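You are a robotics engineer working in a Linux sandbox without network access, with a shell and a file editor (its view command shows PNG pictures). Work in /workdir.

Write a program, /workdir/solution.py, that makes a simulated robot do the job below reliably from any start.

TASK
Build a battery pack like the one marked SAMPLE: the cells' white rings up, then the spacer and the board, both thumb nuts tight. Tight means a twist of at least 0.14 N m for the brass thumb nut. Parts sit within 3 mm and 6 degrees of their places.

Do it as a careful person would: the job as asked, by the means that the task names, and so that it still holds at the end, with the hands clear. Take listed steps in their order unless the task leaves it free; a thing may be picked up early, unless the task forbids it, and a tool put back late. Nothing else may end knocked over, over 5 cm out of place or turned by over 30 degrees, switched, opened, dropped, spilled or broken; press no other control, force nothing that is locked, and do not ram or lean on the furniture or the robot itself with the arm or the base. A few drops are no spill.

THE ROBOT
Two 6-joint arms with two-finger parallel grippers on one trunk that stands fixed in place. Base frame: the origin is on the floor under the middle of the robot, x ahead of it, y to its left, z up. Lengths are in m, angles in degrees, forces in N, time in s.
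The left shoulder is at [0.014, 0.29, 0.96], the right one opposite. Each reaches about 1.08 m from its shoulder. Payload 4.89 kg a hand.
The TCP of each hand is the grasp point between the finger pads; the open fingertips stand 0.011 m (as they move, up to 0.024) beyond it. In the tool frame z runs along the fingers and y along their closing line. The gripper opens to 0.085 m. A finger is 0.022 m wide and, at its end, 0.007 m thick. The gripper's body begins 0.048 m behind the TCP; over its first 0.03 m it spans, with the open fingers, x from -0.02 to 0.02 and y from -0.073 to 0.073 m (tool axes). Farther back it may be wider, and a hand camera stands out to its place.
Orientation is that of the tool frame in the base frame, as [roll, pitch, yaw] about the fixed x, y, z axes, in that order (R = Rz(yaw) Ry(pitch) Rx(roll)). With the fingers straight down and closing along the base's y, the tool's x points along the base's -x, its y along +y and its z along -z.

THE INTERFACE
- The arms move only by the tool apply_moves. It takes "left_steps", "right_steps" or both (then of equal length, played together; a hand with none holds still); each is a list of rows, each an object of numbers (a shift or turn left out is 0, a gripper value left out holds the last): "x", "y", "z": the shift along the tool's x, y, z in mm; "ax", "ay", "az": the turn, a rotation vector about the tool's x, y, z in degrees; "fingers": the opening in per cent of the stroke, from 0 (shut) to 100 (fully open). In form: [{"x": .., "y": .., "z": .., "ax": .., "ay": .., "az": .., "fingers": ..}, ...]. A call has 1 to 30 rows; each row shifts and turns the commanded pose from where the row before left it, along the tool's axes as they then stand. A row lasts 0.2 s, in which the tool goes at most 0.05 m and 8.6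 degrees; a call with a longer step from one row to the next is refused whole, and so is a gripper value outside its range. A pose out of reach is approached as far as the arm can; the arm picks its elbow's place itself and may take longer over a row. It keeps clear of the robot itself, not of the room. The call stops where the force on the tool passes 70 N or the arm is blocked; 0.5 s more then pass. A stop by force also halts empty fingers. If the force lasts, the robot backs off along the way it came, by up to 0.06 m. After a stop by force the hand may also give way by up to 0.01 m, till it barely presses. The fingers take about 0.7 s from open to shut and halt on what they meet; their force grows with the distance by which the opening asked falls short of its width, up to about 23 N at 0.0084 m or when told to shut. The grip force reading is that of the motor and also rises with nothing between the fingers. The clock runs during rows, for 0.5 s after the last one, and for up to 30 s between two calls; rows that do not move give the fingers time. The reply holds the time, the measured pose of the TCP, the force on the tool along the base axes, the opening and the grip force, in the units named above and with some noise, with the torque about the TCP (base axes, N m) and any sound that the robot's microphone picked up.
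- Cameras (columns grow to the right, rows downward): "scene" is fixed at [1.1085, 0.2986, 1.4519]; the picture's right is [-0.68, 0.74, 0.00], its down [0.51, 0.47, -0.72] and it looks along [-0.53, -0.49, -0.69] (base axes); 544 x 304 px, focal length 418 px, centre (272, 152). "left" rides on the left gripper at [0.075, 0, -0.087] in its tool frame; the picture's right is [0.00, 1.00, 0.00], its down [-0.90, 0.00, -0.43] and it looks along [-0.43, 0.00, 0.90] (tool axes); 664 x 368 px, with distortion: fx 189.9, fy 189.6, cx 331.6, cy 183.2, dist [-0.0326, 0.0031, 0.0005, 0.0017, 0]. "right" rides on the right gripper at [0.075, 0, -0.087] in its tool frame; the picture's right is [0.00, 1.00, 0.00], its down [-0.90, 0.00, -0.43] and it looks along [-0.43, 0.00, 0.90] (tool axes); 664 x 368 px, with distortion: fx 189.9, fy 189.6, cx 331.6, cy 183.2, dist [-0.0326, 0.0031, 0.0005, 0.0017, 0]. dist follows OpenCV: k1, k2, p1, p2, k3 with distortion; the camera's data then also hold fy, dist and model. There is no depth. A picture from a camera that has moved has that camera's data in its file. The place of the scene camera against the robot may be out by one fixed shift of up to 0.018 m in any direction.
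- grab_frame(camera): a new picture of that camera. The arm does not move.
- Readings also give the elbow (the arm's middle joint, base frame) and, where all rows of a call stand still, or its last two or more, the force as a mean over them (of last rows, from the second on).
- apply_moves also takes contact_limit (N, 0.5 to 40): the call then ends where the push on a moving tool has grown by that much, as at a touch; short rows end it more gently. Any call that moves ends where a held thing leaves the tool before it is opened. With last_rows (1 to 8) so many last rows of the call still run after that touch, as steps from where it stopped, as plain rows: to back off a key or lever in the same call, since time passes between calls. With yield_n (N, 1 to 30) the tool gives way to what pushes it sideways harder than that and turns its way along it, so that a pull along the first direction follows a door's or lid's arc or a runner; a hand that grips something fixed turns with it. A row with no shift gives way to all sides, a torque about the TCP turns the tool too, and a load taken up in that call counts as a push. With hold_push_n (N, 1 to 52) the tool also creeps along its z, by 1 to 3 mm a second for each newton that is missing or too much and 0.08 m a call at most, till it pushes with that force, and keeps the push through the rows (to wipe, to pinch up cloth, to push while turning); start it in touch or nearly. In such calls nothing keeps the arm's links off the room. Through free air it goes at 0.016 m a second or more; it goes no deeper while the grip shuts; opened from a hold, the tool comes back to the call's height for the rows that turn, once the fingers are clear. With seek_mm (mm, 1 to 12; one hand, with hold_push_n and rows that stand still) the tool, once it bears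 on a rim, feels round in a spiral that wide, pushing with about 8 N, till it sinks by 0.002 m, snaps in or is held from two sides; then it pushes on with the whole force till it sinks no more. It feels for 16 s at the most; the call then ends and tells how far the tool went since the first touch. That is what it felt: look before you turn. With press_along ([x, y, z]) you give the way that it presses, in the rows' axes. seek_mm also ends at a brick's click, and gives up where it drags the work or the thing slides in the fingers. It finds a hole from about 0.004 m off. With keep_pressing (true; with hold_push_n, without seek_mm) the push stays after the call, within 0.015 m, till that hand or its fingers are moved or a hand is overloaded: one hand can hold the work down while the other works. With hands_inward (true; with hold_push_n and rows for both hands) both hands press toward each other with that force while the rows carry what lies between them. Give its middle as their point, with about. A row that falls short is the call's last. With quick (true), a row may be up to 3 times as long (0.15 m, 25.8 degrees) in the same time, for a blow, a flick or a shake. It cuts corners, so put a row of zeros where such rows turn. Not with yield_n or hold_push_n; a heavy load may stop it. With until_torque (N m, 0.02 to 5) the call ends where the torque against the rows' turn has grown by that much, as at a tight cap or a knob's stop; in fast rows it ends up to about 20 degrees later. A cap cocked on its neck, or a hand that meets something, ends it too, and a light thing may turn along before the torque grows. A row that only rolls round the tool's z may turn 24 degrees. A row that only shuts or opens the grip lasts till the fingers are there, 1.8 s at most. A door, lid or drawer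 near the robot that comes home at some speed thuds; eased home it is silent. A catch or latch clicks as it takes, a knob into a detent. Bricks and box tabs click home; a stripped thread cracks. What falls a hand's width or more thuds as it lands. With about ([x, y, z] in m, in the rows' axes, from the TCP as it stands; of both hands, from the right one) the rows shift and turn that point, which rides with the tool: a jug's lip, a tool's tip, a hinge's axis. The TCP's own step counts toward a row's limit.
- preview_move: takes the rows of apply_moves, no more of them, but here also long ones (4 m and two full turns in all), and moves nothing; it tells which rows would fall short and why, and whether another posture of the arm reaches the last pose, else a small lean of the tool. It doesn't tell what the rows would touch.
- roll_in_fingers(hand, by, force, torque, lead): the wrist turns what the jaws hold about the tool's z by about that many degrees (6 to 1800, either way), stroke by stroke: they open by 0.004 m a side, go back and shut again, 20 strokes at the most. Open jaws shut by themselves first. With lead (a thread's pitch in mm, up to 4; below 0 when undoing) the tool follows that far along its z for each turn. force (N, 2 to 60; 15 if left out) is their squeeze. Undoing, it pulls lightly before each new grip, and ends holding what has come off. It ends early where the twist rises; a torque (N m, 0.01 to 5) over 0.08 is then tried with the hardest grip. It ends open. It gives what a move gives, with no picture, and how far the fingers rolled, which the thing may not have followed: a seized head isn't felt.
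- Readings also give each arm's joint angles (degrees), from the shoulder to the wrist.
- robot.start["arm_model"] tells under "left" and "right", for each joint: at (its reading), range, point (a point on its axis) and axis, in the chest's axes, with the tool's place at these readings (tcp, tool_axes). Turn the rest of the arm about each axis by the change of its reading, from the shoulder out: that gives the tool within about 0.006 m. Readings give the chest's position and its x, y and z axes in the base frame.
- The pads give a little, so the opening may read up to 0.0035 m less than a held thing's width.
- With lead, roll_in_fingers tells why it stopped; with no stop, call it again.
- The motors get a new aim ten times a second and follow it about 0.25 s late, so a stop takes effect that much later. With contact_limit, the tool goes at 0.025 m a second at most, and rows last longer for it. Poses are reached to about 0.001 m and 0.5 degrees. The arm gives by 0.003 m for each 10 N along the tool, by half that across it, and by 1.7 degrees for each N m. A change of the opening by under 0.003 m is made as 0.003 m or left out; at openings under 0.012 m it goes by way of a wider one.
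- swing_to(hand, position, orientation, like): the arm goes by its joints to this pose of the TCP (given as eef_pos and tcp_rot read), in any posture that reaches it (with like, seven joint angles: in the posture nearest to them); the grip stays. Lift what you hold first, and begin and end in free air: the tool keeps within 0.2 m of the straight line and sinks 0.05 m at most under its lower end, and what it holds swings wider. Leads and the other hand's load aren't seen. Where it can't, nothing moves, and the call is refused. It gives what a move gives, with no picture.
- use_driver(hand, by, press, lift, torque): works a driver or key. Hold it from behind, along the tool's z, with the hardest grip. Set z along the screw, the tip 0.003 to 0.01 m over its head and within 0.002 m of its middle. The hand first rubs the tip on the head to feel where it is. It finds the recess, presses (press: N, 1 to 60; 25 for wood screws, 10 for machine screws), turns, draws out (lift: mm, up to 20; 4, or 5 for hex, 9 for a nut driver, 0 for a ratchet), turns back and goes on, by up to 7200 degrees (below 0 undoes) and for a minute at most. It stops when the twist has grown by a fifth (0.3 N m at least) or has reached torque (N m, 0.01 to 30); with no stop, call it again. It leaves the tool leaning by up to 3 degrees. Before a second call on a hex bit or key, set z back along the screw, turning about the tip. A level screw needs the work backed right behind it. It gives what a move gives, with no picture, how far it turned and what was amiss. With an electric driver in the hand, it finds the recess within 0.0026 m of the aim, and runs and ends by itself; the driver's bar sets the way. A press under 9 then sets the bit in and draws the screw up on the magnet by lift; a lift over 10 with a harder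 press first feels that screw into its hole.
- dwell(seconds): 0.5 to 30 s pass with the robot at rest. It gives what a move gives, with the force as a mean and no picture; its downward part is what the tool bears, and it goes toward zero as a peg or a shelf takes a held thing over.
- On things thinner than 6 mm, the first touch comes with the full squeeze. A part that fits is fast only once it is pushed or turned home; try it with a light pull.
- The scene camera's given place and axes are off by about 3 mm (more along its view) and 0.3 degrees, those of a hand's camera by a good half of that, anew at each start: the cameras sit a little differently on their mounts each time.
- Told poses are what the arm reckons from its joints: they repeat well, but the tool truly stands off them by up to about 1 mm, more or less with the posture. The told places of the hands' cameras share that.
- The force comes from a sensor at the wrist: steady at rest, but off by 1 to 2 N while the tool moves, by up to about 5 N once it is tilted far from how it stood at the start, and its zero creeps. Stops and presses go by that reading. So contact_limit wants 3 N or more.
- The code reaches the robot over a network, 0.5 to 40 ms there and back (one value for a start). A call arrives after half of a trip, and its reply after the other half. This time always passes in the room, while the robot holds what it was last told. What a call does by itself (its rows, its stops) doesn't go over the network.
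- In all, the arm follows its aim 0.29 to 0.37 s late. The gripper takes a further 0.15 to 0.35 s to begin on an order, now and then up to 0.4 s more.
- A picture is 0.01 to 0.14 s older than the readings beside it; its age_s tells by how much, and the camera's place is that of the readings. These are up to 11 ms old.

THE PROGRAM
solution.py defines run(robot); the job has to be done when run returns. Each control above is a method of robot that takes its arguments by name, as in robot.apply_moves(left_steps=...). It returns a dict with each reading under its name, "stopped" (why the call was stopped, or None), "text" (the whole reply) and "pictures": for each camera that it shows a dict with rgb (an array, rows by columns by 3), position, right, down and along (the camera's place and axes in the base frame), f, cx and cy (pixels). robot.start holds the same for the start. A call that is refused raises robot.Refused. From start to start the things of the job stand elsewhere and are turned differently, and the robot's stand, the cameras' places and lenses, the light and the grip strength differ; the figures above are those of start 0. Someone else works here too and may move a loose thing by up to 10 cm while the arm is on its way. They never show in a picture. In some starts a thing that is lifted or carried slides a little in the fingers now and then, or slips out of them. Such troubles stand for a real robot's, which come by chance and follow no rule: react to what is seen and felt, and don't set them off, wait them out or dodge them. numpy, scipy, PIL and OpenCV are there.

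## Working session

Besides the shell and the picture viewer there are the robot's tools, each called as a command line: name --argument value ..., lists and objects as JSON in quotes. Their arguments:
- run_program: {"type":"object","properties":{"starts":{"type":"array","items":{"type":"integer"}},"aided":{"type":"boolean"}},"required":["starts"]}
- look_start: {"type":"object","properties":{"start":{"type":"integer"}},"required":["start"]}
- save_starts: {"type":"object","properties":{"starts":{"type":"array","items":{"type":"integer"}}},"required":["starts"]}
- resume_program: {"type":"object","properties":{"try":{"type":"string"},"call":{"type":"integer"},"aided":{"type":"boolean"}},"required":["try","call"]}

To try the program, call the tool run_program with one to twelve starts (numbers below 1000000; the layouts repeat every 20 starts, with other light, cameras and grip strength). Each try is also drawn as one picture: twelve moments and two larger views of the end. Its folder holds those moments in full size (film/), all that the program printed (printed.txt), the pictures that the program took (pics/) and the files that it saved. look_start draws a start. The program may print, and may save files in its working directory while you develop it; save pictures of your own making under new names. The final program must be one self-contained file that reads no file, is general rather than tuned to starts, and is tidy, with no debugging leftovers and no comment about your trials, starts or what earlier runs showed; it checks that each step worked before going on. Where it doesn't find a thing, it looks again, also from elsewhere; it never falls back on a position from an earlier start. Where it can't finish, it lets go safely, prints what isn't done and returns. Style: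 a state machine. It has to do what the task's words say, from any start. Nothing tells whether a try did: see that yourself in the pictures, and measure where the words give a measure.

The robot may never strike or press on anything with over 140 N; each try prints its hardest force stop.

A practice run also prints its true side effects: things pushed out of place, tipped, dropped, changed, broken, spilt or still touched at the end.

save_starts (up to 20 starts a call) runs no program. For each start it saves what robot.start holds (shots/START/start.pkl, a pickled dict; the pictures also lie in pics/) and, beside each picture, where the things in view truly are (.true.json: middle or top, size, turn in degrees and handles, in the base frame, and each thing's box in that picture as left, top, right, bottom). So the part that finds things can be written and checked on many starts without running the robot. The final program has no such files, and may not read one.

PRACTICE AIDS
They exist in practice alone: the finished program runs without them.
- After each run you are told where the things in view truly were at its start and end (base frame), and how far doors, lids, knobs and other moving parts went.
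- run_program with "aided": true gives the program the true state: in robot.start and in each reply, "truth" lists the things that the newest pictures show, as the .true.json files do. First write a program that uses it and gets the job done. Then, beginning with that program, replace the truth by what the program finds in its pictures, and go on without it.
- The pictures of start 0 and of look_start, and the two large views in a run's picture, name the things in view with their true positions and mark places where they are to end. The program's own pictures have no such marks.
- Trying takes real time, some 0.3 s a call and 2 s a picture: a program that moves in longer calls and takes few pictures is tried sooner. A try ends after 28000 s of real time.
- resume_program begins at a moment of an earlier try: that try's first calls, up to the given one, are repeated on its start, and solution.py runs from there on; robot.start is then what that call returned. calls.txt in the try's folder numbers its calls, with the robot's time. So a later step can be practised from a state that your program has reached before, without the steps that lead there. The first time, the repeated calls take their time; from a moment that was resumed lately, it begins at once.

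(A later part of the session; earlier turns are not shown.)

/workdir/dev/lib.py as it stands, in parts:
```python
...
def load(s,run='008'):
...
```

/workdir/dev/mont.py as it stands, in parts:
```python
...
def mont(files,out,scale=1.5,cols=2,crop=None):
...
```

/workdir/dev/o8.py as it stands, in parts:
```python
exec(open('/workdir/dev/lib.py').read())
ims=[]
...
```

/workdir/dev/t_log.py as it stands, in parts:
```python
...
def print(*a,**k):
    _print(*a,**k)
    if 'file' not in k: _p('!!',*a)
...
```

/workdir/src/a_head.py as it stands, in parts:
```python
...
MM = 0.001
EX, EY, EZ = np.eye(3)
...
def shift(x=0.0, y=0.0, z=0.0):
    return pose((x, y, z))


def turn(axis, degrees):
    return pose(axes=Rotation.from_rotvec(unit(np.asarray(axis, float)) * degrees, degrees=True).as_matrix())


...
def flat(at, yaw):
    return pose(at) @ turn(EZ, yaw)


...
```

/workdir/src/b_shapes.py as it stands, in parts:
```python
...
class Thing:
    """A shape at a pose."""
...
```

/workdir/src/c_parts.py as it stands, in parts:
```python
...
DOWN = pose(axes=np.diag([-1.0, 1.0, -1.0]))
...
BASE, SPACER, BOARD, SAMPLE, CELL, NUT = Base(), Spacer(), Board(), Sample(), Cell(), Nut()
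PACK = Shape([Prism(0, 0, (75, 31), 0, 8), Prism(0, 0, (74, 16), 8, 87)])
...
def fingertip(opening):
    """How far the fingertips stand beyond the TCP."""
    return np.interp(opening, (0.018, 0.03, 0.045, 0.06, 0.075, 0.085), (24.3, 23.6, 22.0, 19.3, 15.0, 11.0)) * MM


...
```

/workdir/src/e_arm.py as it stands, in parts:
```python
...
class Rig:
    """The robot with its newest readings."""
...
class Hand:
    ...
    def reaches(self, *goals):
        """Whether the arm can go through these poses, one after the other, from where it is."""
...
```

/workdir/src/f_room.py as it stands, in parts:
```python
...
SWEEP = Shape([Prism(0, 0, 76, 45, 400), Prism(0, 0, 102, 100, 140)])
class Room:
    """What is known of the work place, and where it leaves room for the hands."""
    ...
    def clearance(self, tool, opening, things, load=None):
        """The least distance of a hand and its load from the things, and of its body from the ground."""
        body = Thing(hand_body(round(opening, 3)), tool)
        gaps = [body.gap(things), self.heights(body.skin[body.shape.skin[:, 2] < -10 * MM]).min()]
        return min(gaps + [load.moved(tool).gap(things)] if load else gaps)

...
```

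run_program --starts '[14,0,1,5]' --aided true

```text
start 14: the program ran to its end; ended at 765 s after 501 calls; force stops 0; side effects: none; picture: runs/015_start14/film.png
truly, at the start (base frame, m): pack base middle [0.748, -0.018, 0.79], turned -90.0 degrees; pack cell middle [0.668, 0.243, 0.761], turned 90.0 degrees; pack cell middle [0.668, 0.193, 0.761], turned 90.0 degrees; pack cell middle [0.668, 0.143, 0.761], turned 90.0 degrees; pack cell middle [0.668, 0.093, 0.761], turned 90.0 degrees; cell spacer middle [0.628, -0.272, 0.767], turned -97.0 degrees; protection board middle [0.703, -0.208, 0.762], turned -90.0 degrees; brass thumb nut middle [0.651, 0.044, 0.754], turned -109.0 degrees; brass thumb nut middle [0.554, -0.034, 0.746], turned 135.0 degrees; sample battery pack middle [0.778, 0.182, 0.79], turned -90.0 degrees; pack work board middle [0.703, -0.018, 0.749], turned -90.0 degrees
truly, at the end (base frame, m): pack base middle [0.747, -0.014, 0.79], turned -91.0 degrees; pack cell middle [0.747, -0.05, 0.786], turned -80.0 degrees; pack cell middle [0.747, -0.026, 0.786], turned -101.0 degrees; pack cell middle [0.747, -0.002, 0.786], turned -100.0 degrees; pack cell middle [0.748, 0.021, 0.786], turned -84.0 degrees; cell spacer middle [0.748, -0.014, 0.807], turned -91.0 degrees; protection board middle [0.747, -0.014, 0.823], turned -91.0 degrees; brass thumb nut middle [0.748, 0.048, 0.831], turned -49.0 degrees; brass thumb nut middle [0.746, -0.076, 0.831], turned 95.0 degrees; pack work board middle [0.703, -0.018, 0.749], turned -90.0 degrees; sample battery pack middle [0.778, 0.182, 0.79], turned -90.0 degrees; blue work t-shirt middle [0.951, -0.527, 0.784], its own corners (two of the hem, then the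 upper outer ends) [[0.942, -0.433, 0.743], [0.97, -0.538, 0.742], [0.821, -0.446, 0.752], [1.01, -0.458, 0.741]], the middle of its top edge [0.918, -0.637, 0.745], 12% lying open
Setback in seat_part: the base is not where it was
Setback in seat_part: the base is not where it was
Setback in seat_part: the base is not where it was
Setback in fetch_part: the left hand has missed the nut
Setback in tighten_nut: the pack cannot be held for tightening
Setback in tighten_nut: the pack cannot be held for tightening
Setback in tighten_nut: the pack cannot be held for tightening
Setback in tighten_nut: the pack cannot be held for tightening
Not done. Still to be put in: nothing. Nuts not tight: 2.

start 0: the program ran to its end; ended at 1103 s after 511 calls; force stops 0; side effects: none; picture: runs/015_start0/film.png
truly, at the start (base frame, m): pack base middle [0.861, -0.157, 0.788], turned -21.0 degrees; pack cell middle [0.709, 0.138, 0.761], turned 88.0 degrees; pack cell middle [0.707, 0.088, 0.761], turned 88.0 degrees; pack cell middle [0.706, 0.038, 0.761], turned 88.0 degrees; pack cell middle [0.704, -0.012, 0.761], turned 88.0 degrees; cell spacer middle [0.652, -0.358, 0.769], turned 73.0 degrees; protection board middle [0.728, -0.314, 0.762], turned -92.0 degrees; brass thumb nut middle [0.701, -0.063, 0.754], turned 43.0 degrees; brass thumb nut middle [0.654, -0.168, 0.754], turned -63.0 degrees; sample battery pack middle [0.817, 0.073, 0.79], turned -92.0 degrees; pack work board middle [0.735, -0.125, 0.749], turned -92.0 degrees
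truly, at the end (base frame, m): pack base middle [0.748, -0.126, 0.79], turned -108.0 degrees; pack cell middle [0.737, -0.161, 0.786], turned -92.0 degrees; pack cell middle [0.745, -0.137, 0.786], turned -115.0 degrees; pack cell middle [0.752, -0.115, 0.786], turned -107.0 degrees; pack cell middle [0.759, -0.092, 0.786], turned -96.0 degrees; cell spacer middle [0.748, -0.126, 0.807], turned 72.0 degrees; protection board middle [0.748, -0.126, 0.823], turned -107.0 degrees; brass thumb nut middle [0.767, -0.067, 0.827], turned 22.0 degrees; brass thumb nut middle [0.729, -0.185, 0.827], turned -66.0 degrees; sample battery pack middle [0.817, 0.073, 0.79], turned -92.0 degrees; blue work t-shirt middle [1.001, -0.626, 0.784], its own corners (two of the hem, then the upper outer ends) [[0.993, -0.533, 0.743], [1.02, -0.637, 0.742], [0.872, -0.546, 0.752], [1.06, -0.557, 0.741]], the middle of its top edge [0.969, -0.736, 0.745], 12% lying open; pack work board middle [0.735, -0.125, 0.749], turned -92.0 degrees
Setback in fetch_part: no hand can get at the nut
The pack is built and both nuts are tight.

start 1: the program ran to its end; ended at 1148 s after 562 calls; force stops 0; side effects: none; picture: runs/015_start1/film.png
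truly, at the start (base frame, m): pack base middle [0.802, -0.023, 0.787], turned -126.0 degrees; pack cell middle [0.619, 0.249, 0.761], turned 91.0 degrees; pack cell middle [0.62, 0.199, 0.761], turned 91.0 degrees; pack cell middle [0.621, 0.149, 0.761], turned 91.0 degrees; pack cell middle [0.622, 0.099, 0.761], turned 91.0 degrees; cell spacer middle [0.721, -0.254, 0.759], turned -95.0 degrees; protection board middle [0.664, -0.201, 0.762], turned -89.0 degrees; brass thumb nut middle [0.623, 0.032, 0.754], turned 138.0 degrees; brass thumb nut middle [0.512, 0.178, 0.746], turned 116.0 degrees; sample battery pack middle [0.73, 0.19, 0.79], turned -89.0 degrees; pack work board middle [0.66, -0.011, 0.749], turned -89.0 degrees
truly, at the end (base frame, m): pack base middle [0.683, -0.025, 0.79], turned -88.0 degrees; pack cell middle [0.685, -0.061, 0.786], turned -78.0 degrees; pack cell middle [0.684, -0.037, 0.786], turned -97.0 degrees; pack cell middle [0.683, -0.012, 0.786], turned -97.0 degrees; pack cell middle [0.682, 0.011, 0.786], turned -79.0 degrees; cell spacer middle [0.683, -0.024, 0.807], turned -88.0 degrees; protection board middle [0.684, -0.025, 0.823], turned 92.0 degrees; brass thumb nut middle [0.685, -0.087, 0.827], turned 94.0 degrees; brass thumb nut middle [0.681, 0.037, 0.826], turned 93.0 degrees; sample battery pack middle [0.731, 0.191, 0.79], turned -89.0 degrees; blue work t-shirt middle [0.901, -0.527, 0.784], its own corners (two of the hem, then the upper outer ends) [[0.892, -0.433, 0.743], [0.92, -0.538, 0.742], [0.771, -0.446, 0.752], [0.96, -0.458, 0.741]], the middle of its top edge [0.868, -0.637, 0.745], 12% lying open; pack work board middle [0.66, -0.011, 0.749], turned -89.0 degrees
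Setback in choose_site: the base has left the right hand
Setback in seat_part: the base is not where it was
Setback in seat_part: the base is not where it was
The pack is built and both nuts are tight.

start 5: the program ran to its end; ended at 1045 s after 474 calls; force stops 0; side effects: none; picture: runs/015_start5/film.png
truly, at the start (base frame, m): pack base middle [0.592, -0.009, 0.79], turned 12.0 degrees; pack cell middle [0.568, 0.243, 0.761], turned 90.0 degrees; pack cell middle [0.568, 0.193, 0.761], turned 90.0 degrees; pack cell middle [0.568, 0.143, 0.761], turned 90.0 degrees; pack cell middle [0.568, 0.093, 0.761], turned 90.0 degrees; cell spacer middle [0.689, -0.237, 0.759], turned 128.0 degrees; protection board middle [0.603, -0.208, 0.762], turned -90.0 degrees; brass thumb nut middle [0.567, 0.325, 0.746], turned 113.0 degrees; brass thumb nut middle [0.458, -0.094, 0.746], turned -46.0 degrees; sample battery pack middle [0.678, 0.182, 0.79], turned -90.0 degrees; pack work board middle [0.603, -0.018, 0.749], turned -90.0 degrees
truly, at the end (base frame, m): pack base middle [0.632, -0.026, 0.79], turned 89.0 degrees; pack cell middle [0.632, -0.062, 0.786], turned -80.0 degrees; pack cell middle [0.632, -0.038, 0.786], turned -103.0 degrees; pack cell middle [0.633, -0.014, 0.786], turned -104.0 degrees; pack cell middle [0.633, 0.01, 0.786], turned -80.0 degrees; cell spacer middle [0.632, -0.026, 0.807], turned 89.0 degrees; protection board middle [0.633, -0.026, 0.823], turned -91.0 degrees; brass thumb nut middle [0.634, 0.036, 0.827], turned 108.0 degrees; brass thumb nut middle [0.631, -0.088, 0.827], turned -58.0 degrees; sample battery pack middle [0.678, 0.182, 0.79], turned -90.0 degrees; blue work t-shirt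 middle [0.851, -0.527, 0.784], its own corners (two of the hem, then the upper outer ends) [[0.842, -0.433, 0.743], [0.87, -0.538, 0.742], [0.721, -0.446, 0.752], [0.91, -0.458, 0.741]], the middle of its top edge [0.818, -0.637, 0.745], 12% lying open; pack work board middle [0.603, -0.018, 0.749], turned -90.0 degrees
The pack is built and both nuts are tight.
```

```bash
cd /workdir; cat > dev/lg.sh <<'EOF'
#!/bin/bash
# context around setbacks
grep -B${2:-6} '^!!' runs/$1/log.txt | cut -c1-210
EOF
chmod +x dev/lg.sh; for s in 14 0 1; do echo "#### $s"; dev/lg.sh 015_start$s 5; done; echo; awk '/== tighten_nut/{f=1} f' runs/015_start5/log.txt | cut -c1-200
```

```text
#### 14
  look #55 right board held [1.1, -0.2, 21.6] rpy [179.9, 0.4, -180.0] d [-1.0, -0.2, -0.5, -0.1, -0.3, -0.0]
== seat_part t=446.6 cpu=30 call=284
    inhand share 0.96/184
  look #56 right board held [0.9, -0.2, 21.9] rpy [180.0, 0.5, 179.9] d [0.2, -0.0, -0.2, 0.0, -0.1, 0.1]
  base False [748.0, -15.7, 747.3] rpy [-0.0, 0.0, 89.7] d [0.0, 0.0, 0.0, 0.0, 0.0, 0.0] share 1.00/19
!! Setback in seat_part: the base is not where it was
--
  search nut views [57, 58] [([650, 44, 754], 1.0), ([554, -33, 747], 1.0), ([596, -273, 757], 0.67), ([594, -217, 757], 0.65), ([596, -253, 757], 0.62)]
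== seat_part t=464.9 cpu=35 call=297
    inhand share 0.99/198
  look #59 right board held [1.1, 0.0, 21.9] rpy [-180.0, -0.1, -179.8] d [0.1, 0.1, -0.3, 0.0, 0.6, -0.2]
  base False [745.0, -15.4, 747.8] rpy [-0.0, -0.0, 89.8] d [0.0, 0.0, 0.0, 0.0, 0.0, 0.0] share 1.00/20
!! Setback in seat_part: the base is not where it was
--
  search nut views [60, 61] [([650, 43, 754], 1.0), ([553, -35, 746], 1.0), ([595, -273, 757], 0.67), ([594, -217, 757], 0.65), ([595, -253, 757], 0.64)]
== seat_part t=489.0 cpu=41 call=310
    inhand share 0.94/205
  look #62 right board held [1.5, -1.1, 25.3] rpy [-177.3, -0.1, -179.8] d [-0.3, -1.0, -3.2, 2.7, 0.3, -0.1]
  base False [745.7, -15.3, 748.3] rpy [0.0, -0.0, 90.4] d [0.0, 0.0, 0.0, 0.0, 0.0, 0.0] share 1.00/19
!! Setback in seat_part: the base is not where it was
--
  look #79 left
  search nut views [78, 79] [([650, 44, 753], 1.0)]
  examine nut [649.7, 43.7, 753.8] rpy [-0.5, -9.5, -0.3] moved [-0.2, 0.5, -0.0] shares [1.0, 1.0, 0.98, 0.94]
  feel left left [-0.6, 0.1, 0.4, 0.1, -0.0, 0.3] F [-0.7, -0.2, 1.0] 
  feel left left [0.2, 0.3, 0.6, 0.1, -0.0, 0.3] F [-0.5, -0.2, 0.8] 
!! Setback in fetch_part: the left hand has missed the nut
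--
  gauge ['nut'] [3.8] shares [(0.82, 56), (0.82, 55)]
== tighten_nut t=704.5 cpu=58 call=457
  look #88 left
  base True [746.3, -14.6, 746.2] rpy [-0.0, 0.0, 89.5] d [0.1, -0.1, 0.1, 0.0, 0.0, 0.1] share 0.97/102
  gauge ['nut'] [4.1] shares [(0.83, 70), (0.83, 69)]
!! Setback in tighten_nut: the pack cannot be held for tightening
--
  base True [745.9, -13.7, 747.8] rpy [0.0, -0.0, 90.2] d [0.9, 0.4, 1.6, 0.0, -0.0, 0.7] share 0.78/169
== tighten_nut t=717.4 cpu=60 call=469
  look #91 left
  base True [745.7, -14.7, 746.4] rpy [-0.0, 0.0, 89.5] d [-1.0, 0.2, -1.4, -0.0, 0.0, -0.8] share 1.00/104
  gauge ['nut'] [4.2] shares [(0.86, 78), (0.85, 77)]
!! Setback in tighten_nut: the pack cannot be held for tightening
--
  base True [745.9, -13.6, 747.8] rpy [0.0, -0.0, 89.9] d [1.1, -0.2, 1.4, 0.0, -0.0, 0.4] share 0.95/207
== tighten_nut t=736.9 cpu=62 call=482
  look #94 left
  base True [746.0, -14.7, 746.4] rpy [-0.0, 0.0, 89.3] d [-1.2, -0.1, -1.4, -0.0, 0.0, -0.5] share 1.00/104
  gauge ['nut'] [4.1] shares [(0.82, 63), (0.83, 64)]
!! Setback in tighten_nut: the pack cannot be held for tightening
--
  base True [746.3, -13.6, 747.5] rpy [0.0, -0.0, 90.4] d [1.1, -0.3, 1.1, 0.0, -0.0, 1.1] share 0.78/169
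== tighten_nut t=754.9 cpu=63 call=495
  look #97 left
  base True [746.0, -14.7, 746.3] rpy [-0.0, 0.0, 89.4] d [-1.1, 0.3, -1.2, -0.0, 0.0, -1.0] share 0.99/104
  gauge ['nut'] [4.1] shares [(0.84, 72), (0.84, 71)]
!! Setback in tighten_nut: the pack cannot be held for tightening
== give_up t=762.6 cpu=64 call=499
!! Not done. Still to be put in: nothing. Nuts not tight: 2.
#### 0
== fetch_part t=536.5 cpu=33 call=346
  look #65 right
  look #66 right
  search nut views [65, 66] [([655, -166, 751], 1.0)]
  examine nut [655.0, -166.5, 754.5] rpy [8.9, -4.9, -0.9] moved [0.2, 2.1, 3.7] shares [1.0, 1.0, 0.97, 0.89]
!! Setback in fetch_part: no hand can get at the nut
--
  gauge ['nut'] [-0.3] shares [(0.96, 74), (0.61, 33)]
== inspect t=1097.3 cpu=48 call=507
  look #89 right
  base True [749.3, -125.8, 746.7] rpy [-0.0, -0.0, 72.2] d [-0.2, 0.0, 0.3, 0.0, -0.0, 0.1] share 0.98/103
  gauge ['board', 'nut', 'nut'] [0.4, -0.2, -0.3] shares [(0.98, 159), (0.93, 70), (0.93, 71), (0.91, 72), (0.5, 33)]
!! The pack is built and both nuts are tight.
#### 1
  base True [798.6, -23.6, 744.7] rpy [2.2, 3.9, 54.1] d [-0.3, 0.1, 0.2, -0.1, 0.2, -0.1] share 0.97/529
  examine base [798.6, -23.6, 744.7] rpy [2.2, 3.9, 54.1] moved [-0.2, -0.2, 0.3] shares [1.0, 0.99, 0.99, 0.97]
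  feel right left [0.3, -0.3, -0.3, 0.0, -0.3, 0.3] F [-0.2, 0.4, 0.2] 
  feel right left [-0.5, 0.5, -0.9, 0.1, 0.3, -0.2] F [0.0, -0.1, 0.5] 
  take right base w=0.0227 held [0.4, 0.0, 33.0] rpy [180.0, 0.2, 180.0] tool [800.9, -21.9, 777.6] rpy [177.9, -4.2, -126.2]
!! Setback in choose_site: the base has left the right hand
--
  look #67 right board held [0.1, -0.1, 19.4] rpy [180.0, 0.5, 179.9] d [-0.1, -0.1, 0.5, -0.0, -0.7, 0.1]
== seat_part t=561.1 cpu=42 call=361
    inhand share 1.00/151
  look #68 right board held [-0.0, -0.1, 19.5] rpy [180.0, 0.6, 179.9] d [0.1, -0.1, -0.2, -0.0, -0.1, 0.0]
  base False [684.2, -22.9, 747.0] rpy [-0.0, -0.0, 91.2] d [0.0, 0.0, 0.0, 0.0, 0.0, 0.0] share 0.64/14
!! Setback in seat_part: the base is not where it was
--
  search nut views [69, 70] [([622, 31, 753], 1.0), ([510, 177, 745], 1.0), ([557, -265, 757], 0.74), ([555, -216, 757], 0.67), ([556, -236, 757], 0.65)]
== seat_part t=579.6 cpu=48 call=374
    inhand share 1.00/151
  look #71 right board held [0.1, 0.2, 19.4] rpy [-180.0, 0.6, 179.9] d [0.0, 0.1, 0.0, 0.0, 0.1, 0.0]
  base False [683.0, -23.2, 747.8] rpy [0.0, -0.0, 91.8] d [0.0, 0.0, 0.0, 0.0, 0.0, 0.0] share 1.00/19
!! Setback in seat_part: the base is not where it was
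--
  gauge ['nut'] [-0.3] shares [(1.0, 58), (0.56, 20)]
== inspect t=1142.5 cpu=61 call=558
  look #95 right
  base True [684.0, -24.7, 747.0] rpy [-0.0, -0.0, 91.7] d [0.1, 0.0, 0.2, -0.0, -0.0, 0.1] share 0.98/103
  gauge ['board', 'nut', 'nut'] [0.9, -0.1, -0.2] shares [(1.0, 161), (0.84, 61), (0.84, 62), (0.97, 57), (0.97, 57)]
!! The pack is built and both nuts are tight.

== tighten_nut t=625.3 cpu=37 call=407
  look #77 left
  base True [631.9, -24.6, 745.9] rpy [-0.0, 0.0, 90.0] d [-0.1, -0.3, -0.3, 0.0, 0.0, 0.1] share 1.00/105
  gauge ['nut'] [4.2] shares [(0.88, 78), (0.87, 77)]
  feel left left [0.1, 0.2, 0.1, 0.3, 0.1, -0.2] F [0.2, 0.5, 0.2] 
  look #78 right
  base True [631.5, -25.9, 747.3] rpy [0.0, -0.0, 89.3] d [-1.2, 0.4, 1.4, 0.0, -0.0, -0.7] share 1.00/90
  feel right left [0.3, 0.1, 0.0, -0.1, -0.0, 0.0] F [0.0, -0.1, 0.5] 
  roll None rolled 1030.0 strokes 7 pos [0.6309, -0.0891, 0.8527] F [0.8, 0.1, 0.3] [-0.2, 0.1, 0.4]
  roll None rolled 900.0 strokes 6 pos [0.6313, -0.0891, 0.8506] F [0.3, 0.3, 0.3] [-0.4, -0.5, 0.5]
  roll the twist at the wrist rose to the torque asked for rolled 200.0 strokes 4 pos [0.6301, -0.0893, 0.8498] F [0.3, 0.1, 0.2] [-0.2, -0.3, 0.1]
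  look #79 left
  base True [632.4, -24.4, 746.1] rpy [-0.0, -0.0, 89.7] d [1.5, -0.8, -1.2, -0.0, 0.0, 0.4] share 1.00/105
  gauge ['nut'] [-0.8] shares [(0.91, 81), (0.47, 41)]
== tighten_nut t=827.5 cpu=38 call=436
  look #80 right
  base True [632.3, -26.1, 746.8] rpy [0.0, -0.0, 89.1] d [-1.7, 0.1, 0.8, 0.0, -0.0, -0.6] share 1.00/102
  gauge ['nut'] [4.3] shares [(0.79, 49), (0.77, 47)]
  feel right left [0.3, -0.9, 1.5, -0.1, -0.1, -0.1] F [0.5, 1.7, 3.6] 
  look #81 left
  base True [632.8, -24.2, 746.3] rpy [-0.0, -0.0, 89.5] d [1.9, -0.5, -0.6, -0.0, -0.0, 0.4] share 1.00/89
  feel left left [-0.1, 0.5, -0.6, 0.0, 0.0, -0.3] F [0.7, 0.6, 1.3] 
  roll None rolled 1070.0 strokes 7 pos [0.6329, 0.0354, 0.8516] F [0.7, 1.0, 1.2] [0.5, 2.0, 3.7]
  roll None rolled 900.0 strokes 6 pos [0.634, 0.035, 0.8513] F [1.0, 1.3, 1.2] [0.1, 0.6, 3.6]
  roll the twist at the wrist rose to the torque asked for rolled 199.0 strokes 4 pos [0.6333, 0.0357, 0.8517] F [1.1, 1.1, 1.3] [-0.5, 1.9, 3.8]
  look #82 right
  base True [633.0, -26.3, 746.9] rpy [0.0, -0.0, 88.2] d [-2.1, -0.3, 0.6, 0.0, 0.0, -1.3] share 1.00/101
  gauge ['nut'] [-0.3] shares [(0.83, 65), (0.57, 31)]
== inspect t=1039.1 cpu=40 call=470
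  look #83 right
  base True [633.0, -26.1, 746.9] rpy [-0.0, -0.0, 88.5] d [0.2, 0.0, 0.0, -0.0, 0.0, 0.2] share 1.00/104
  gauge ['board', 'nut', 'nut'] [0.8, -0.2, -0.2] shares [(0.98, 158), (1.0, 63), (1.0, 63), (0.9, 57), (0.9, 57)]
!! The pack is built and both nuts are tight.
```

View /workdir/runs/015_start5/film.png

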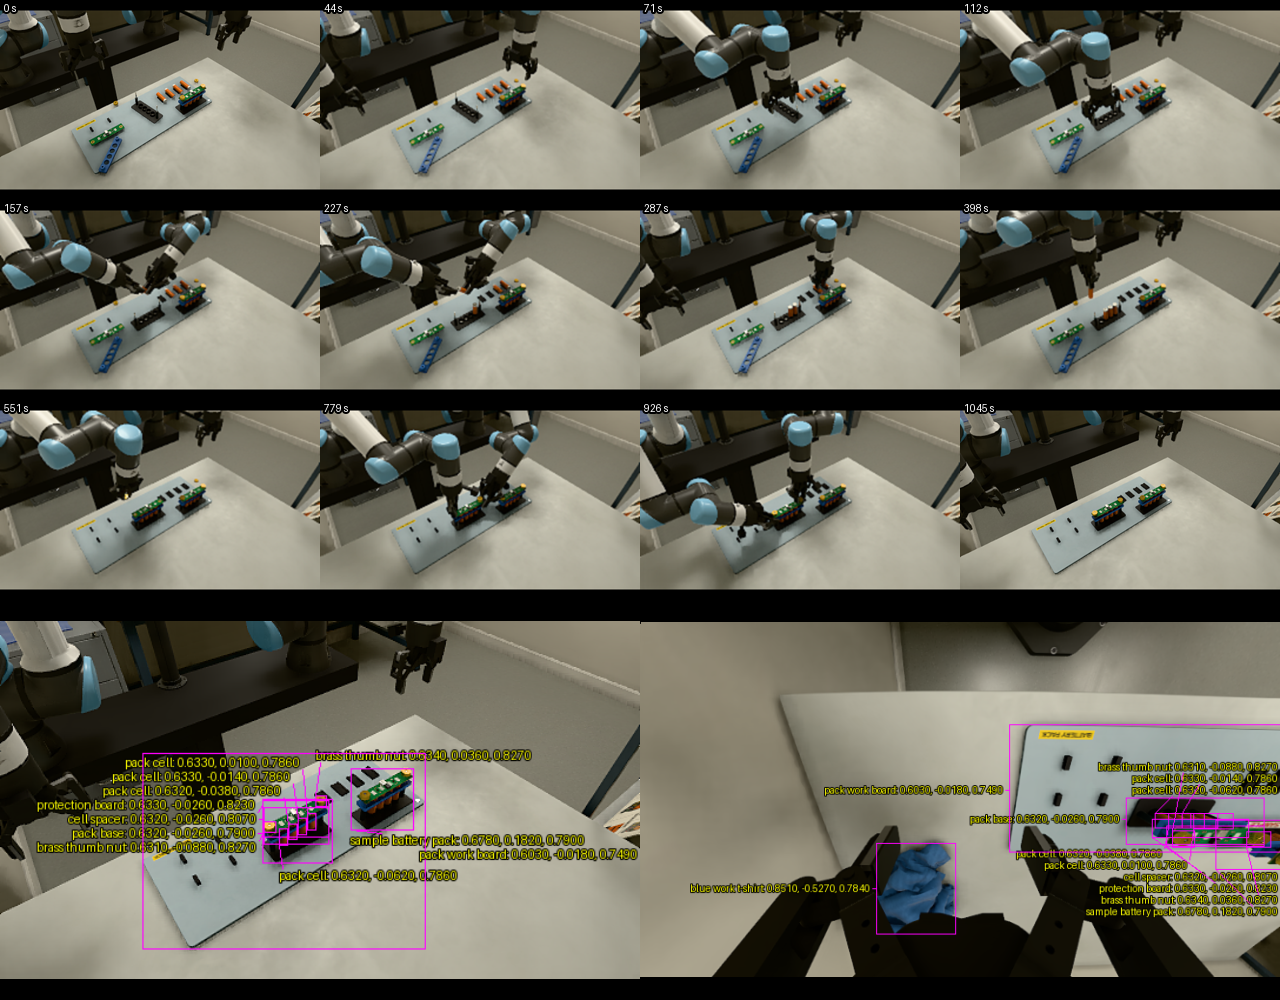

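```bash
cd /workdir; stat -c '%y %n' runs/015_start*/{solution.py,log.txt} | cut -c12-19,36-; grep -A12 'has missed the nut' runs/015_start14/log.txt | cut -c1-170; grep -A14 'base has left' runs/015_start1/log.txt | cut -c1-170;  sed -n '28,40p' runs/015_start1/calls.txt | cut -c1-250; cat > dev/vw.py <<'EOF'
# usage: vw.py out scale cols run:view ...
import sys,pickle,cv2,numpy as np
sys.path.insert(0,'/workdir/dev'); from mont import mont
ims=[];C={}
for a in sys.argv[4:]:
    r,ns=a.split(':')
    if r not in C: C={r:pickle.load(open(f'/workdir/runs/{r}/views.pkl','rb'))}
    for n in ns.split(','):
        im=np.ascontiguousarray(C[r]['views'][int(n)]['pic']['rgb'][...,::-1]); cv2.putText(im,f'{r} #{n}',(5,15),0,0.5,(0,0,255),1); ims.append(im)
mont(ims,sys.argv[1],float(sys.argv[2]),int(sys.argv[3]))
EOF
python3 dev/vw.py v/a3.png 1.2 2 015_start14:56,79,80 015_start14:51
```

```text
18:37:43 runs/015_start0/solution.py
18:37:42 runs/015_start1/solution.py
18:37:43 runs/015_start14/solution.py
18:37:42 runs/015_start5/solution.py
19:18:58 runs/015_start0/log.txt
19:16:35 runs/015_start1/log.txt
18:54:03 runs/015_start14/log.txt
19:14:10 runs/015_start5/log.txt
!! Setback in fetch_part: the left hand has missed the nut
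== recover t=640.1 cpu=51 call=409
== survey t=644.0 cpu=51 call=412
  look #80 left
  look #81 right
  search sample views [80, 81] [([747, -15, 747], 0.96), ([777, 182, 746], 0.93)]
  base True [745.6, -14.4, 748.2] rpy [-0.0, -0.0, 90.0] d [0.2, 2.3, 0.7, -0.0, -0.0, 0.3] share 0.75/167
  search nut views [80, 81] [([613, 94, 753], 1.0), ([596, -270, 757], 0.66), ([596, -253, 757], 0.64), ([594, -218, 757], 0.64)]
== fetch_part t=652.4 cpu=57 call=419
  look #82 left
  look #83 left
  search nut views [82, 83] [([613, 93, 753], 1.0)]
  examine nut [613.2, 93.1, 752.6] rpy [-10.0, -5.8, 1.0] moved [-0.2, -0.6, -0.6] shares [1.0, 1.0, 0.98, 0.96]
!! Setback in choose_site: the base has left the right hand
== recover t=93.6 cpu=17 call=57
== survey t=97.2 cpu=17 call=60
  look #17 left
  look #18 right
  search sample views [17, 18] [([730, 190, 746], 0.94)]
  search base views [17, 18] [([797, -26, 745], 0.94)]
  search spacer views [17, 18] [([721, -257, 747], 0.97)]
  search board views [17, 18] [([663, -201, 757], 1.0)]
  search cell views [17, 18] [([617, 247, 767], 1.0), ([620, 100, 767], 1.0), ([617, 199, 761], 0.96), ([619, 149, 761], 0.94)]
  search nut views [17, 18] [([622, 31, 753], 1.0), ([510, 177, 745], 1.0), ([557, -265, 757], 0.75), ([555, -216, 757], 0.67), ([556, -234, 757], 0.65)]
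== choose_site t=109.3 cpu=28 call=68
  look #19 right
  look #20 right
  base True [798.2, -25.1, 744.6] rpy [2.5, 3.8, 55.3] d [1.2, -0.1, -0.2, -0.5, 0.0, -0.3] share 0.99/555
28 52.6 s grab_frame
29 55.8 s apply_moves
30 56.8 s apply_moves
31 56.9 s grab_frame
32 62.2 s apply_moves
33 63.2 s apply_moves
34 63.2 s grab_frame
35 66.6 s apply_moves
36 67.6 s apply_moves
37 67.7 s grab_frame
38 68.9 s apply_moves
39 69.9 s apply_moves
40 69.9 s grab_frame
```

View /workdir/v/a3.png

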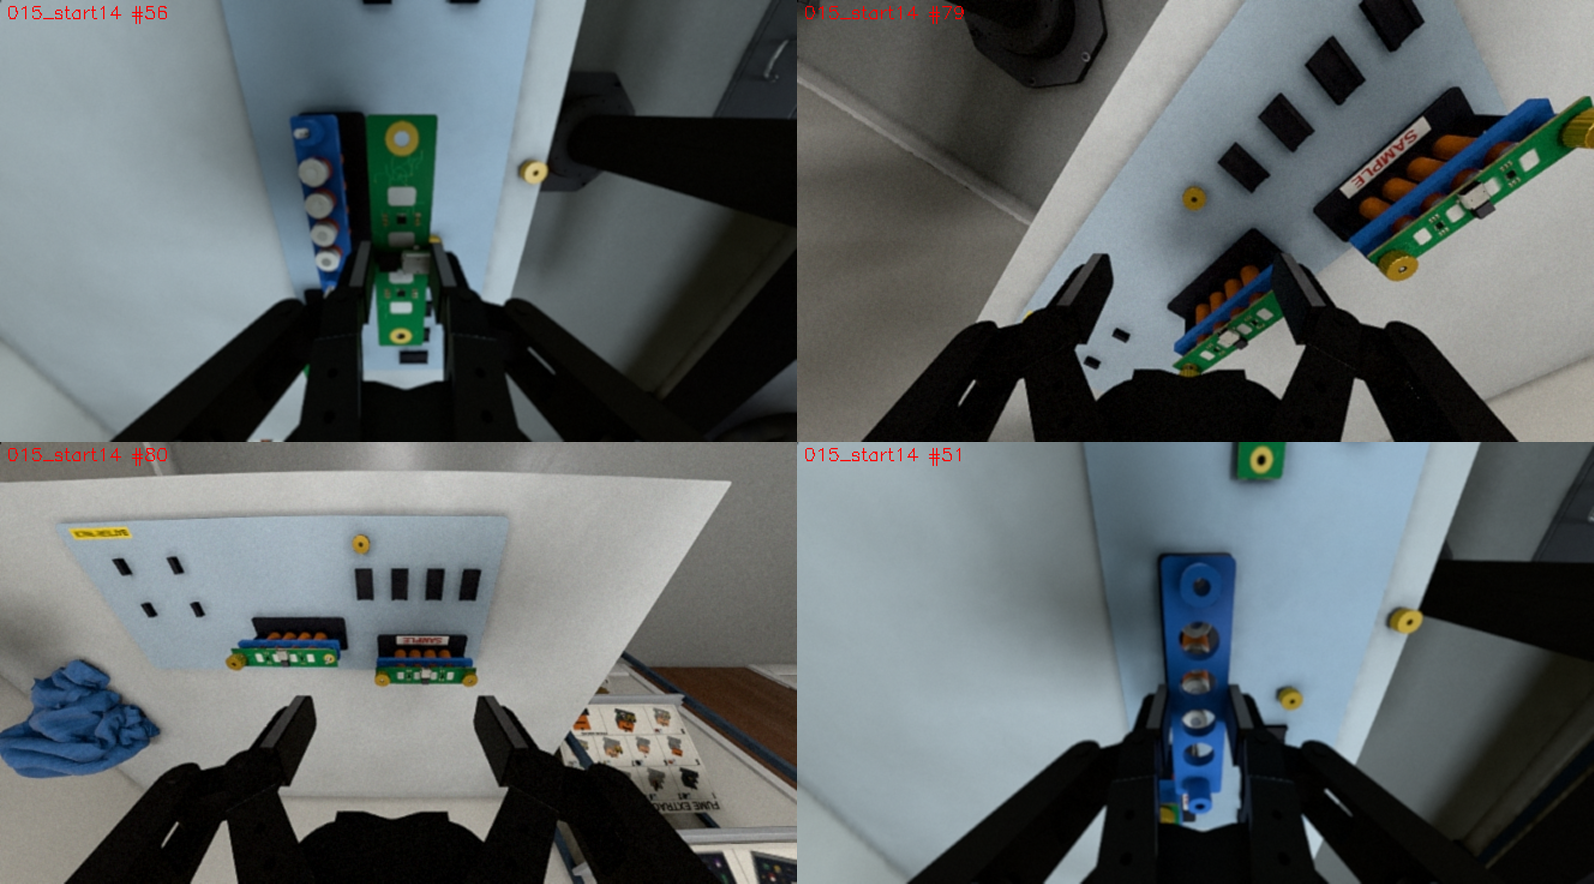

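```bash
cd /workdir; for s in 14 0 1 5; do echo "## $s"; awk '/examine nut/{f=1} /== tighten/{f=0} f' runs/015_start$s/log.txt | grep -E 'examine nut|held|press|feel.*STOP|gauge' | sed 's/tool .*//' | cut -c1-150; done; grep -h '~~' runs/015_start*/log.txt | sort | uniq -c; grep -h -A2 -E 'feel.*STOP|seek' runs/015_start*/log.txt | grep -E 'STOP|press' | cut -c1-150
```

```text
## 14
  examine nut [554.9, -33.6, 747.0] rpy [6.2, -7.1, 0.0] moved [1.8, 1.4, 1.6] shares [0.96, 1.0, 1.0, 0.95]
  take right nut w=0.022 held [0.8, 0.0, 22.5] rpy [180.0, 19.1, 180.0] 
  look #74 right nut held [1.2, -0.5, 23.3] rpy [180.0, 18.7, 180.0] d [-0.6, -0.5, -0.6, -0.0, 0.4, 0.0]
  look #75 right nut held [1.5, -0.1, 22.4] rpy [-180.0, 18.2, -180.0] d [-0.0, 0.4, 1.0, 0.0, 0.5, 0.0]
  look #76 right nut held [1.9, -0.2, 23.2] rpy [-180.0, 13.8, -180.0] d [-0.7, -0.1, -0.6, 0.0, 4.3, -0.0]
  press (5, 3) {} moved [-0.3, -0.4, 1.2, 0.0, -0.1, -0.0] F [-0.7, -0.6, 4.5] None
  gauge ['nut'] [4.0] shares [(0.78, 61), (0.83, 64)]
  examine nut [649.7, 43.7, 753.8] rpy [-0.5, -9.5, -0.3] moved [-0.2, 0.5, -0.0] shares [1.0, 1.0, 0.98, 0.94]
  examine nut [613.2, 93.1, 752.6] rpy [-10.0, -5.8, 1.0] moved [-0.2, -0.6, -0.6] shares [1.0, 1.0, 0.98, 0.96]
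  take left nut w=0.022 held [1.2, 0.0, 22.0] rpy [180.0, 23.0, 180.0] 
  look #84 left nut held [2.8, -0.7, 22.3] rpy [-180.0, 20.6, 180.0] d [-1.6, -0.7, 0.3, 0.0, 2.5, -0.0]
  look #85 left nut held [3.4, -1.0, 21.2] rpy [-180.0, 9.7, 180.0] d [-0.2, -0.3, 1.3, 0.0, 10.9, -0.0]
  look #86 left nut held [3.9, -0.7, 21.5] rpy [-180.0, 11.7, 180.0] d [-0.5, 0.3, -0.2, -0.0, -2.0, -0.0]
  press (5, 3) {} moved [0.0, 0.0, 0.0, 0.0, 0.0, 0.0] F [-0.2, -0.4, 3.8] None
  gauge ['nut'] [3.8] shares [(0.82, 56), (0.82, 55)]
## 0
  examine nut [655.0, -166.5, 754.5] rpy [8.9, -4.9, -0.9] moved [0.2, 2.1, 3.7] shares [1.0, 1.0, 0.97, 0.89]
  examine nut [654.6, -166.6, 754.7] rpy [7.6, -2.2, -0.5] moved [-2.3, 4.3, 3.9] shares [1.0, 1.0, 0.94, 0.9]
  take right nut w=0.0209 held [-0.2, 0.0, 21.5] rpy [180.0, 4.4, 180.0] 
  look #73 right nut held [-0.4, -0.6, 22.1] rpy [180.0, 2.1, 180.0] d [0.2, -0.6, -0.6, -0.0, 2.3, 0.0]
  look #74 right nut held [0.1, -0.4, 21.5] rpy [-180.0, 2.5, -180.0] d [-0.5, 0.2, 0.6, 0.0, -0.4, 0.0]
  look #75 right nut held [0.0, -0.6, 21.8] rpy [-180.0, 0.7, 180.0] d [0.1, -0.1, -0.3, -0.0, 1.8, -0.0]
  press (5, 3) {} moved [0.0, 0.0, 0.0, 0.1, -0.1, 0.0] F [-1.4, -1.8, 4.2] None
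  gauge ['nut'] [3.9] shares [(0.79, 53), (0.79, 53)]
  examine nut [702.9, -64.7, 752.5] rpy [-1.9, -9.3, -0.3] moved [-1.1, 1.2, 1.2] shares [1.0, 1.0, 1.0, 0.95]
  take left nut w=0.022 held [-0.3, 0.0, 22.6] rpy [180.0, 9.5, 180.0] 
  look #79 left nut held [0.1, -1.3, 22.9] rpy [-180.0, 5.8, 180.0] d [-0.4, -1.3, -0.2, 0.0, 3.7, -0.0]
  look #80 left nut held [0.4, -1.5, 22.8] rpy [-180.0, 5.2, -180.0] d [-0.3, -0.2, 0.1, 0.0, 0.6, -0.0]
  look #81 left nut held [-0.1, -1.2, 23.5] rpy [-179.9, 3.4, 180.0] d [0.4, 0.3, -0.8, 0.0, 1.8, -0.0]
  press (5, 3) {} moved [0.3, -0.0, 2.1, 0.1, -0.1, 0.0] F [-0.4, 0.6, 5.4] None
  gauge ['nut'] [3.9] shares [(0.82, 69), (0.81, 67)]
## 1
  examine nut [622.7, 32.7, 754.9] rpy [4.1, -5.2, -0.6] moved [0.6, 1.9, 2.2] shares [1.0, 1.0, 1.0, 0.97]
  take right nut w=0.022 held [-0.3, 0.0, 22.9] rpy [180.0, 6.1, 180.0] 
  look #79 right nut held [0.1, 0.0, 22.8] rpy [180.0, 3.3, -180.0] d [-0.3, 0.0, 0.1, -0.0, 2.8, 0.0]
  look #80 right nut held [0.5, 0.2, 22.6] rpy [-180.0, 2.4, -180.0] d [-0.4, 0.2, 0.2, 0.0, 0.9, 0.0]
  look #81 right nut held [0.1, 0.1, 23.3] rpy [180.0, 0.5, -180.0] d [0.4, -0.1, -0.8, -0.0, 1.8, 0.0]
  feel right left [0.2, -0.1, -3.7, 0.3, 0.3, 0.1] F [-0.5, 1.5, -2.9] STOP
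  press (5, 3) {} moved [-0.8, -0.7, 2.9, -0.1, -0.2, 0.1] F [-0.3, -1.8, 3.5] None
  press (5, 3) {} moved [-0.1, 0.1, -0.0, 0.0, -0.1, 0.0] F [-0.4, -1.9, 3.5] None
  gauge ['nut'] [4.1] shares [(0.96, 52), (0.94, 51)]
  examine nut [510.4, 177.6, 745.9] rpy [-4.9, -2.8, 0.4] moved [0.3, 0.3, 1.2] shares [1.0, 1.0, 1.0, 0.96]
  take left nut w=0.022 held [-0.4, 0.0, 22.5] rpy [180.0, 3.6, 180.0] 
  look #85 left nut held [-0.1, 0.4, 23.2] rpy [180.0, 0.2, -180.0] d [-0.3, 0.4, -0.7, -0.0, 3.4, 0.0]
  look #86 left nut held [0.5, 0.3, 22.4] rpy [180.0, 1.3, -180.0] d [-0.6, -0.1, 0.8, -0.0, -1.1, -0.0]
  look #87 left nut held [0.3, 0.4, 22.8] rpy [180.0, -0.6, -180.0] d [0.2, 0.1, -0.4, 0.0, 1.9, 0.0]
  press (5, 3) {} moved [0.3, 0.5, 1.0, 0.0, -0.1, 0.0] F [-1.2, 0.1, 6.2] None
  gauge ['nut'] [3.7] shares [(0.78, 51), (0.78, 50)]
## 5
  examine nut [458.1, -93.5, 748.5] rpy [3.5, -8.7, -0.8] moved [-1.0, 0.8, 4.2] shares [1.0, 1.0, 0.98, 0.87]
  take right nut w=0.0211 held [1.3, 0.0, 22.3] rpy [180.0, 18.9, 180.0] 
  look #67 right nut held [1.7, 0.3, 23.0] rpy [180.0, 17.0, 180.0] d [-0.6, 0.3, -0.6, -0.0, 1.8, 0.0]
  look #68 right nut held [2.1, 0.3, 22.5] rpy [-180.0, 18.2, 180.0] d [-0.2, 0.0, 0.6, 0.0, -1.2, -0.0]
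  look #69 right nut held [1.5, 0.5, 24.8] rpy [179.6, 12.9, -180.0] d [-0.3, 0.2, -2.4, -0.4, 5.3, 0.0]
  feel right left [0.2, -0.0, -1.5, -0.0, -0.1, -0.1] F [-1.9, 0.5, 0.7] STOP
  press (5, 3) {} moved [0.1, -0.0, 0.1, -0.1, -0.1, -0.0] F [-2.4, 0.0, 4.4] None
  gauge ['nut'] [4.0] shares [(0.94, 58), (0.94, 58)]
  examine nut [568.2, 328.0, 744.2] rpy [3.0, -6.8, 0.1] moved [1.0, 3.1, -0.9] shares [1.0, 1.0, 1.0, 0.99]
  take left nut w=0.0221 held [-0.5, 0.0, 22.7] rpy [180.0, 5.9, 180.0] 
  look #73 left nut held [-1.3, 2.1, 23.1] rpy [179.9, 1.8, 180.0] d [0.8, 2.1, -0.5, -0.1, 4.0, 0.0]
  look #74 left nut held [1.2, 2.4, 19.8] rpy [179.2, -0.4, -180.0] d [-2.4, 0.3, 3.4, -0.7, 2.2, 0.0]
  look #75 left nut held [0.9, 2.5, 20.4] rpy [179.3, -1.7, -180.0] d [0.4, 0.0, -0.6, 0.0, 1.3, -0.0]
  feel left left [0.0, 0.3, -5.1, 0.2, -0.2, 0.1] F [0.1, 0.6, 0.1] STOP
  press (5, 3) {} moved [0.1, 0.1, 5.0, -0.2, -0.0, 0.1] F [-0.7, 1.8, 4.7] None
  press (5, 3) {} moved [0.0, -0.1, -0.0, 0.0, 0.0, 0.0] F [-0.6, 1.6, 4.7] None
  gauge ['nut'] [3.5] shares [(0.81, 47), (0.79, 45)]
  feel right left [-0.4, 0.4, -8.6, 0.1, 0.3, 0.4] F [0.5, 0.2, 0.5] STOP
  feel right left [0.2, -0.0, -3.5, 0.1, 0.1, -0.2] F [-0.1, -1.5, 0.5] STOP
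  press (10, 3) {} moved [-0.1, -0.2, -0.0, 0.0, 0.0, 0.0] F [-3.0, -2.5, 10.2] None
  press (10, 3) {'seek_mm': 3} moved [1.4, -0.3, 3.1, 0.4, -0.6, 1.4] F [3.0, -3.2, 7.1] None
  press (10, 3) {} moved [-0.3, 0.2, -0.0, -0.1, 0.2, -0.9] F [3.1, -3.1, 8.6] None
  feel right left [0.4, -0.1, -7.7, -0.1, -0.2, 0.0] F [0.3, 0.4, 0.1] STOP
  feel right left [-0.0, 0.1, -2.5, 0.2, -0.2, -0.2] F [0.0, -0.5, -0.3] STOP
  press (10, 3) {} moved [0.0, -0.4, 0.1, -0.1, -0.1, 0.0] F [-2.7, -1.7, 10.1] None
  feel right left [0.7, -0.3, -3.0, 0.2, -0.2, 0.4] F [0.4, 0.5, 0.3] STOP
  press (10, 3) {} moved [-0.3, -0.3, 0.0, 0.0, 0.0, 0.0] F [-1.3, -0.6, 8.4] None
  press (10, 3) {'seek_mm': 3} moved [1.7, 0.0, 2.8, 0.2, -0.1, 1.2] F [0.7, 3.1, 6.6] None
  press (10, 3) {} moved [0.1, 0.3, -0.0, -0.0, 0.2, -1.0] F [-0.2, 1.3, 9.4] None
  feel right left [0.2, -0.1, -3.7, 0.3, 0.3, 0.1] F [-0.5, 1.5, -2.9] STOP
  press (5, 3) {} moved [-0.8, -0.7, 2.9, -0.1, -0.2, 0.1] F [-0.3, -1.8, 3.5] None
  press (5, 3) {} moved [-0.1, 0.1, -0.0, 0.0, -0.1, 0.0] F [-0.4, -1.9, 3.5] None
  feel right left [0.8, -0.8, -12.9, -0.0, 0.2, 0.2] F [-0.2, -0.2, -0.5] STOP
  press (10, 3) {} moved [-0.9, 0.8, 10.8, -0.0, -0.2, -0.1] F [-0.8, -1.0, 8.9] None
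  press (10, 3) {} moved [-0.0, -0.3, 0.0, 0.0, 0.0, 0.0] F [-1.5, -1.3, 10.5] None
  feel right left [0.0, 0.2, -2.5, 0.2, 0.5, 0.1] F [0.9, -0.5, 1.0] STOP
  press (10, 3) {} moved [0.3, -0.1, 0.1, 0.0, -0.5, -0.1] F [-1.0, -1.8, 10.7] None
  feel right left [0.2, -0.3, -35.1, 0.0, -0.1, 0.1] F [0.2, -0.7, 0.4] STOP
  press (10, 3) {} moved [-0.1, 0.1, 33.8, 0.1, 0.1, 0.1] F [0.0, -2.6, 8.0] None
  press (10, 3) {} moved [-0.1, 0.0, -0.0, 0.1, -0.1, 0.0] F [1.5, -0.8, 9.8] None
  feel right left [-0.5, -0.4, -9.3, -0.1, 0.1, -0.1] F [0.4, 0.3, 1.1] STOP
  feel right left [-0.1, -0.3, -1.8, 0.1, 0.1, 0.0] F [0.4, 0.0, 1.2] STOP
  feel right left [0.3, 0.3, -7.5, -0.3, -0.1, -0.1] F [0.3, 0.0, -0.4] STOP
  feel right left [0.2, -0.2, -2.3, -0.1, 0.1, 0.0] F [0.1, -0.5, 2.2] STOP
  press (10, 3) {} moved [-0.0, 0.2, 0.4, 0.1, 0.3, 0.0] F [-2.1, -2.0, 9.4] None
  feel right left [0.2, -0.0, -1.5, -0.0, -0.1, -0.1] F [-1.9, 0.5, 0.7] STOP
  press (5, 3) {} moved [0.1, -0.0, 0.1, -0.1, -0.1, -0.0] F [-2.4, 0.0, 4.4] None
  feel left left [0.0, 0.3, -5.1, 0.2, -0.2, 0.1] F [0.1, 0.6, 0.1] STOP
  press (5, 3) {} moved [0.1, 0.1, 5.0, -0.2, -0.0, 0.1] F [-0.7, 1.8, 4.7] None
  press (5, 3) {} moved [0.0, -0.1, -0.0, 0.0, 0.0, 0.0] F [-0.6, 1.6, 4.7] None
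```

```bash
cd /workdir; cat > dev/o9.py <<'EOF'
import glob,pickle,types
exec(''.join(open(f).read() for f in sorted(glob.glob('/workdir/src/[a-g]_*.py'))))
d=pickle.load(open('/workdir/shots/14/start.pkl','rb'))
rig=Rig(types.SimpleNamespace(start=d)); room=Room(flat((.703,-.018,.748),0)); room.sample=Thing(PACK,flat((.778,.182,.748),90))
base=flat((.746,-.0147,.7465),89.5)
for hand in rig.hands:
  end=base@turn(EZ,90-90*hand.outward)
  T={'sample':room.sample,'sweep':Thing(SWEEP,end@shift(-.062,0,.079)),'nut':Thing(NUT,end@shift(.062,0,.084))}
  for high,lean,yaw in itertools.product((50,64),(58,50,42,35),(180,0)):
    tool=end@shift(.062,0,high*MM)@turn(EY,lean)@turn(EZ,yaw)@DOWN@shift(z=-fingertip(.03))
    print(hand.side,high,lean,yaw,{k:round(room.clearance(tool,.054,[t])*1e3) for k,t in T.items()},hand.reaches(shift(z=.06)@tool,tool))
EOF
python3 dev/o9.py
```

```text
left 50 58 180 {'sample': -19, 'sweep': 21, 'nut': 21} True
left 50 58 0 {'sample': -19, 'sweep': 40, 'nut': 22} True
left 50 50 180 {'sample': -10, 'sweep': 40, 'nut': 20} True
left 50 50 0 {'sample': -10, 'sweep': 40, 'nut': 20} True
left 50 42 180 {'sample': -1, 'sweep': 40, 'nut': 17} True
left 50 42 0 {'sample': -1, 'sweep': 20, 'nut': 17} True
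left 50 35 180 {'sample': -1, 'sweep': 39, 'nut': 15} True
left 50 35 0 {'sample': 8, 'sweep': 2, 'nut': 15} True
left 64 58 180 {'sample': -9, 'sweep': 35, 'nut': 17} True
left 64 58 0 {'sample': -9, 'sweep': 40, 'nut': 17} True
left 64 50 180 {'sample': -1, 'sweep': 40, 'nut': 17} True
left 64 50 0 {'sample': 0, 'sweep': 40, 'nut': 17} True
left 64 42 180 {'sample': -1, 'sweep': 40, 'nut': 16} True
left 64 42 0 {'sample': 9, 'sweep': 20, 'nut': 16} True
left 64 35 180 {'sample': 6, 'sweep': 36, 'nut': 16} True
left 64 35 0 {'sample': 16, 'sweep': 3, 'nut': 16} True
right 50 58 180 {'sample': 21, 'sweep': 21, 'nut': 21} True
right 50 58 0 {'sample': 40, 'sweep': 40, 'nut': 22} True
right 50 50 180 {'sample': 40, 'sweep': 40, 'nut': 20} True
right 50 50 0 {'sample': 40, 'sweep': 40, 'nut': 20} True
right 50 42 180 {'sample': 40, 'sweep': 40, 'nut': 17} True
right 50 42 0 {'sample': 40, 'sweep': 20, 'nut': 17} True
right 50 35 180 {'sample': 40, 'sweep': 39, 'nut': 15} True
right 50 35 0 {'sample': 40, 'sweep': 2, 'nut': 15} True
right 64 58 180 {'sample': 35, 'sweep': 35, 'nut': 17} True
right 64 58 0 {'sample': 40, 'sweep': 40, 'nut': 17} True
right 64 50 180 {'sample': 40, 'sweep': 40, 'nut': 17} True
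right 64 50 0 {'sample': 40, 'sweep': 40, 'nut': 17} True
right 64 42 180 {'sample': 40, 'sweep': 40, 'nut': 16} True
right 64 42 0 {'sample': 40, 'sweep': 20, 'nut': 16} True
right 64 35 180 {'sample': 40, 'sweep': 36, 'nut': 16} True
right 64 35 0 {'sample': 40, 'sweep': 3, 'nut': 16} True
```

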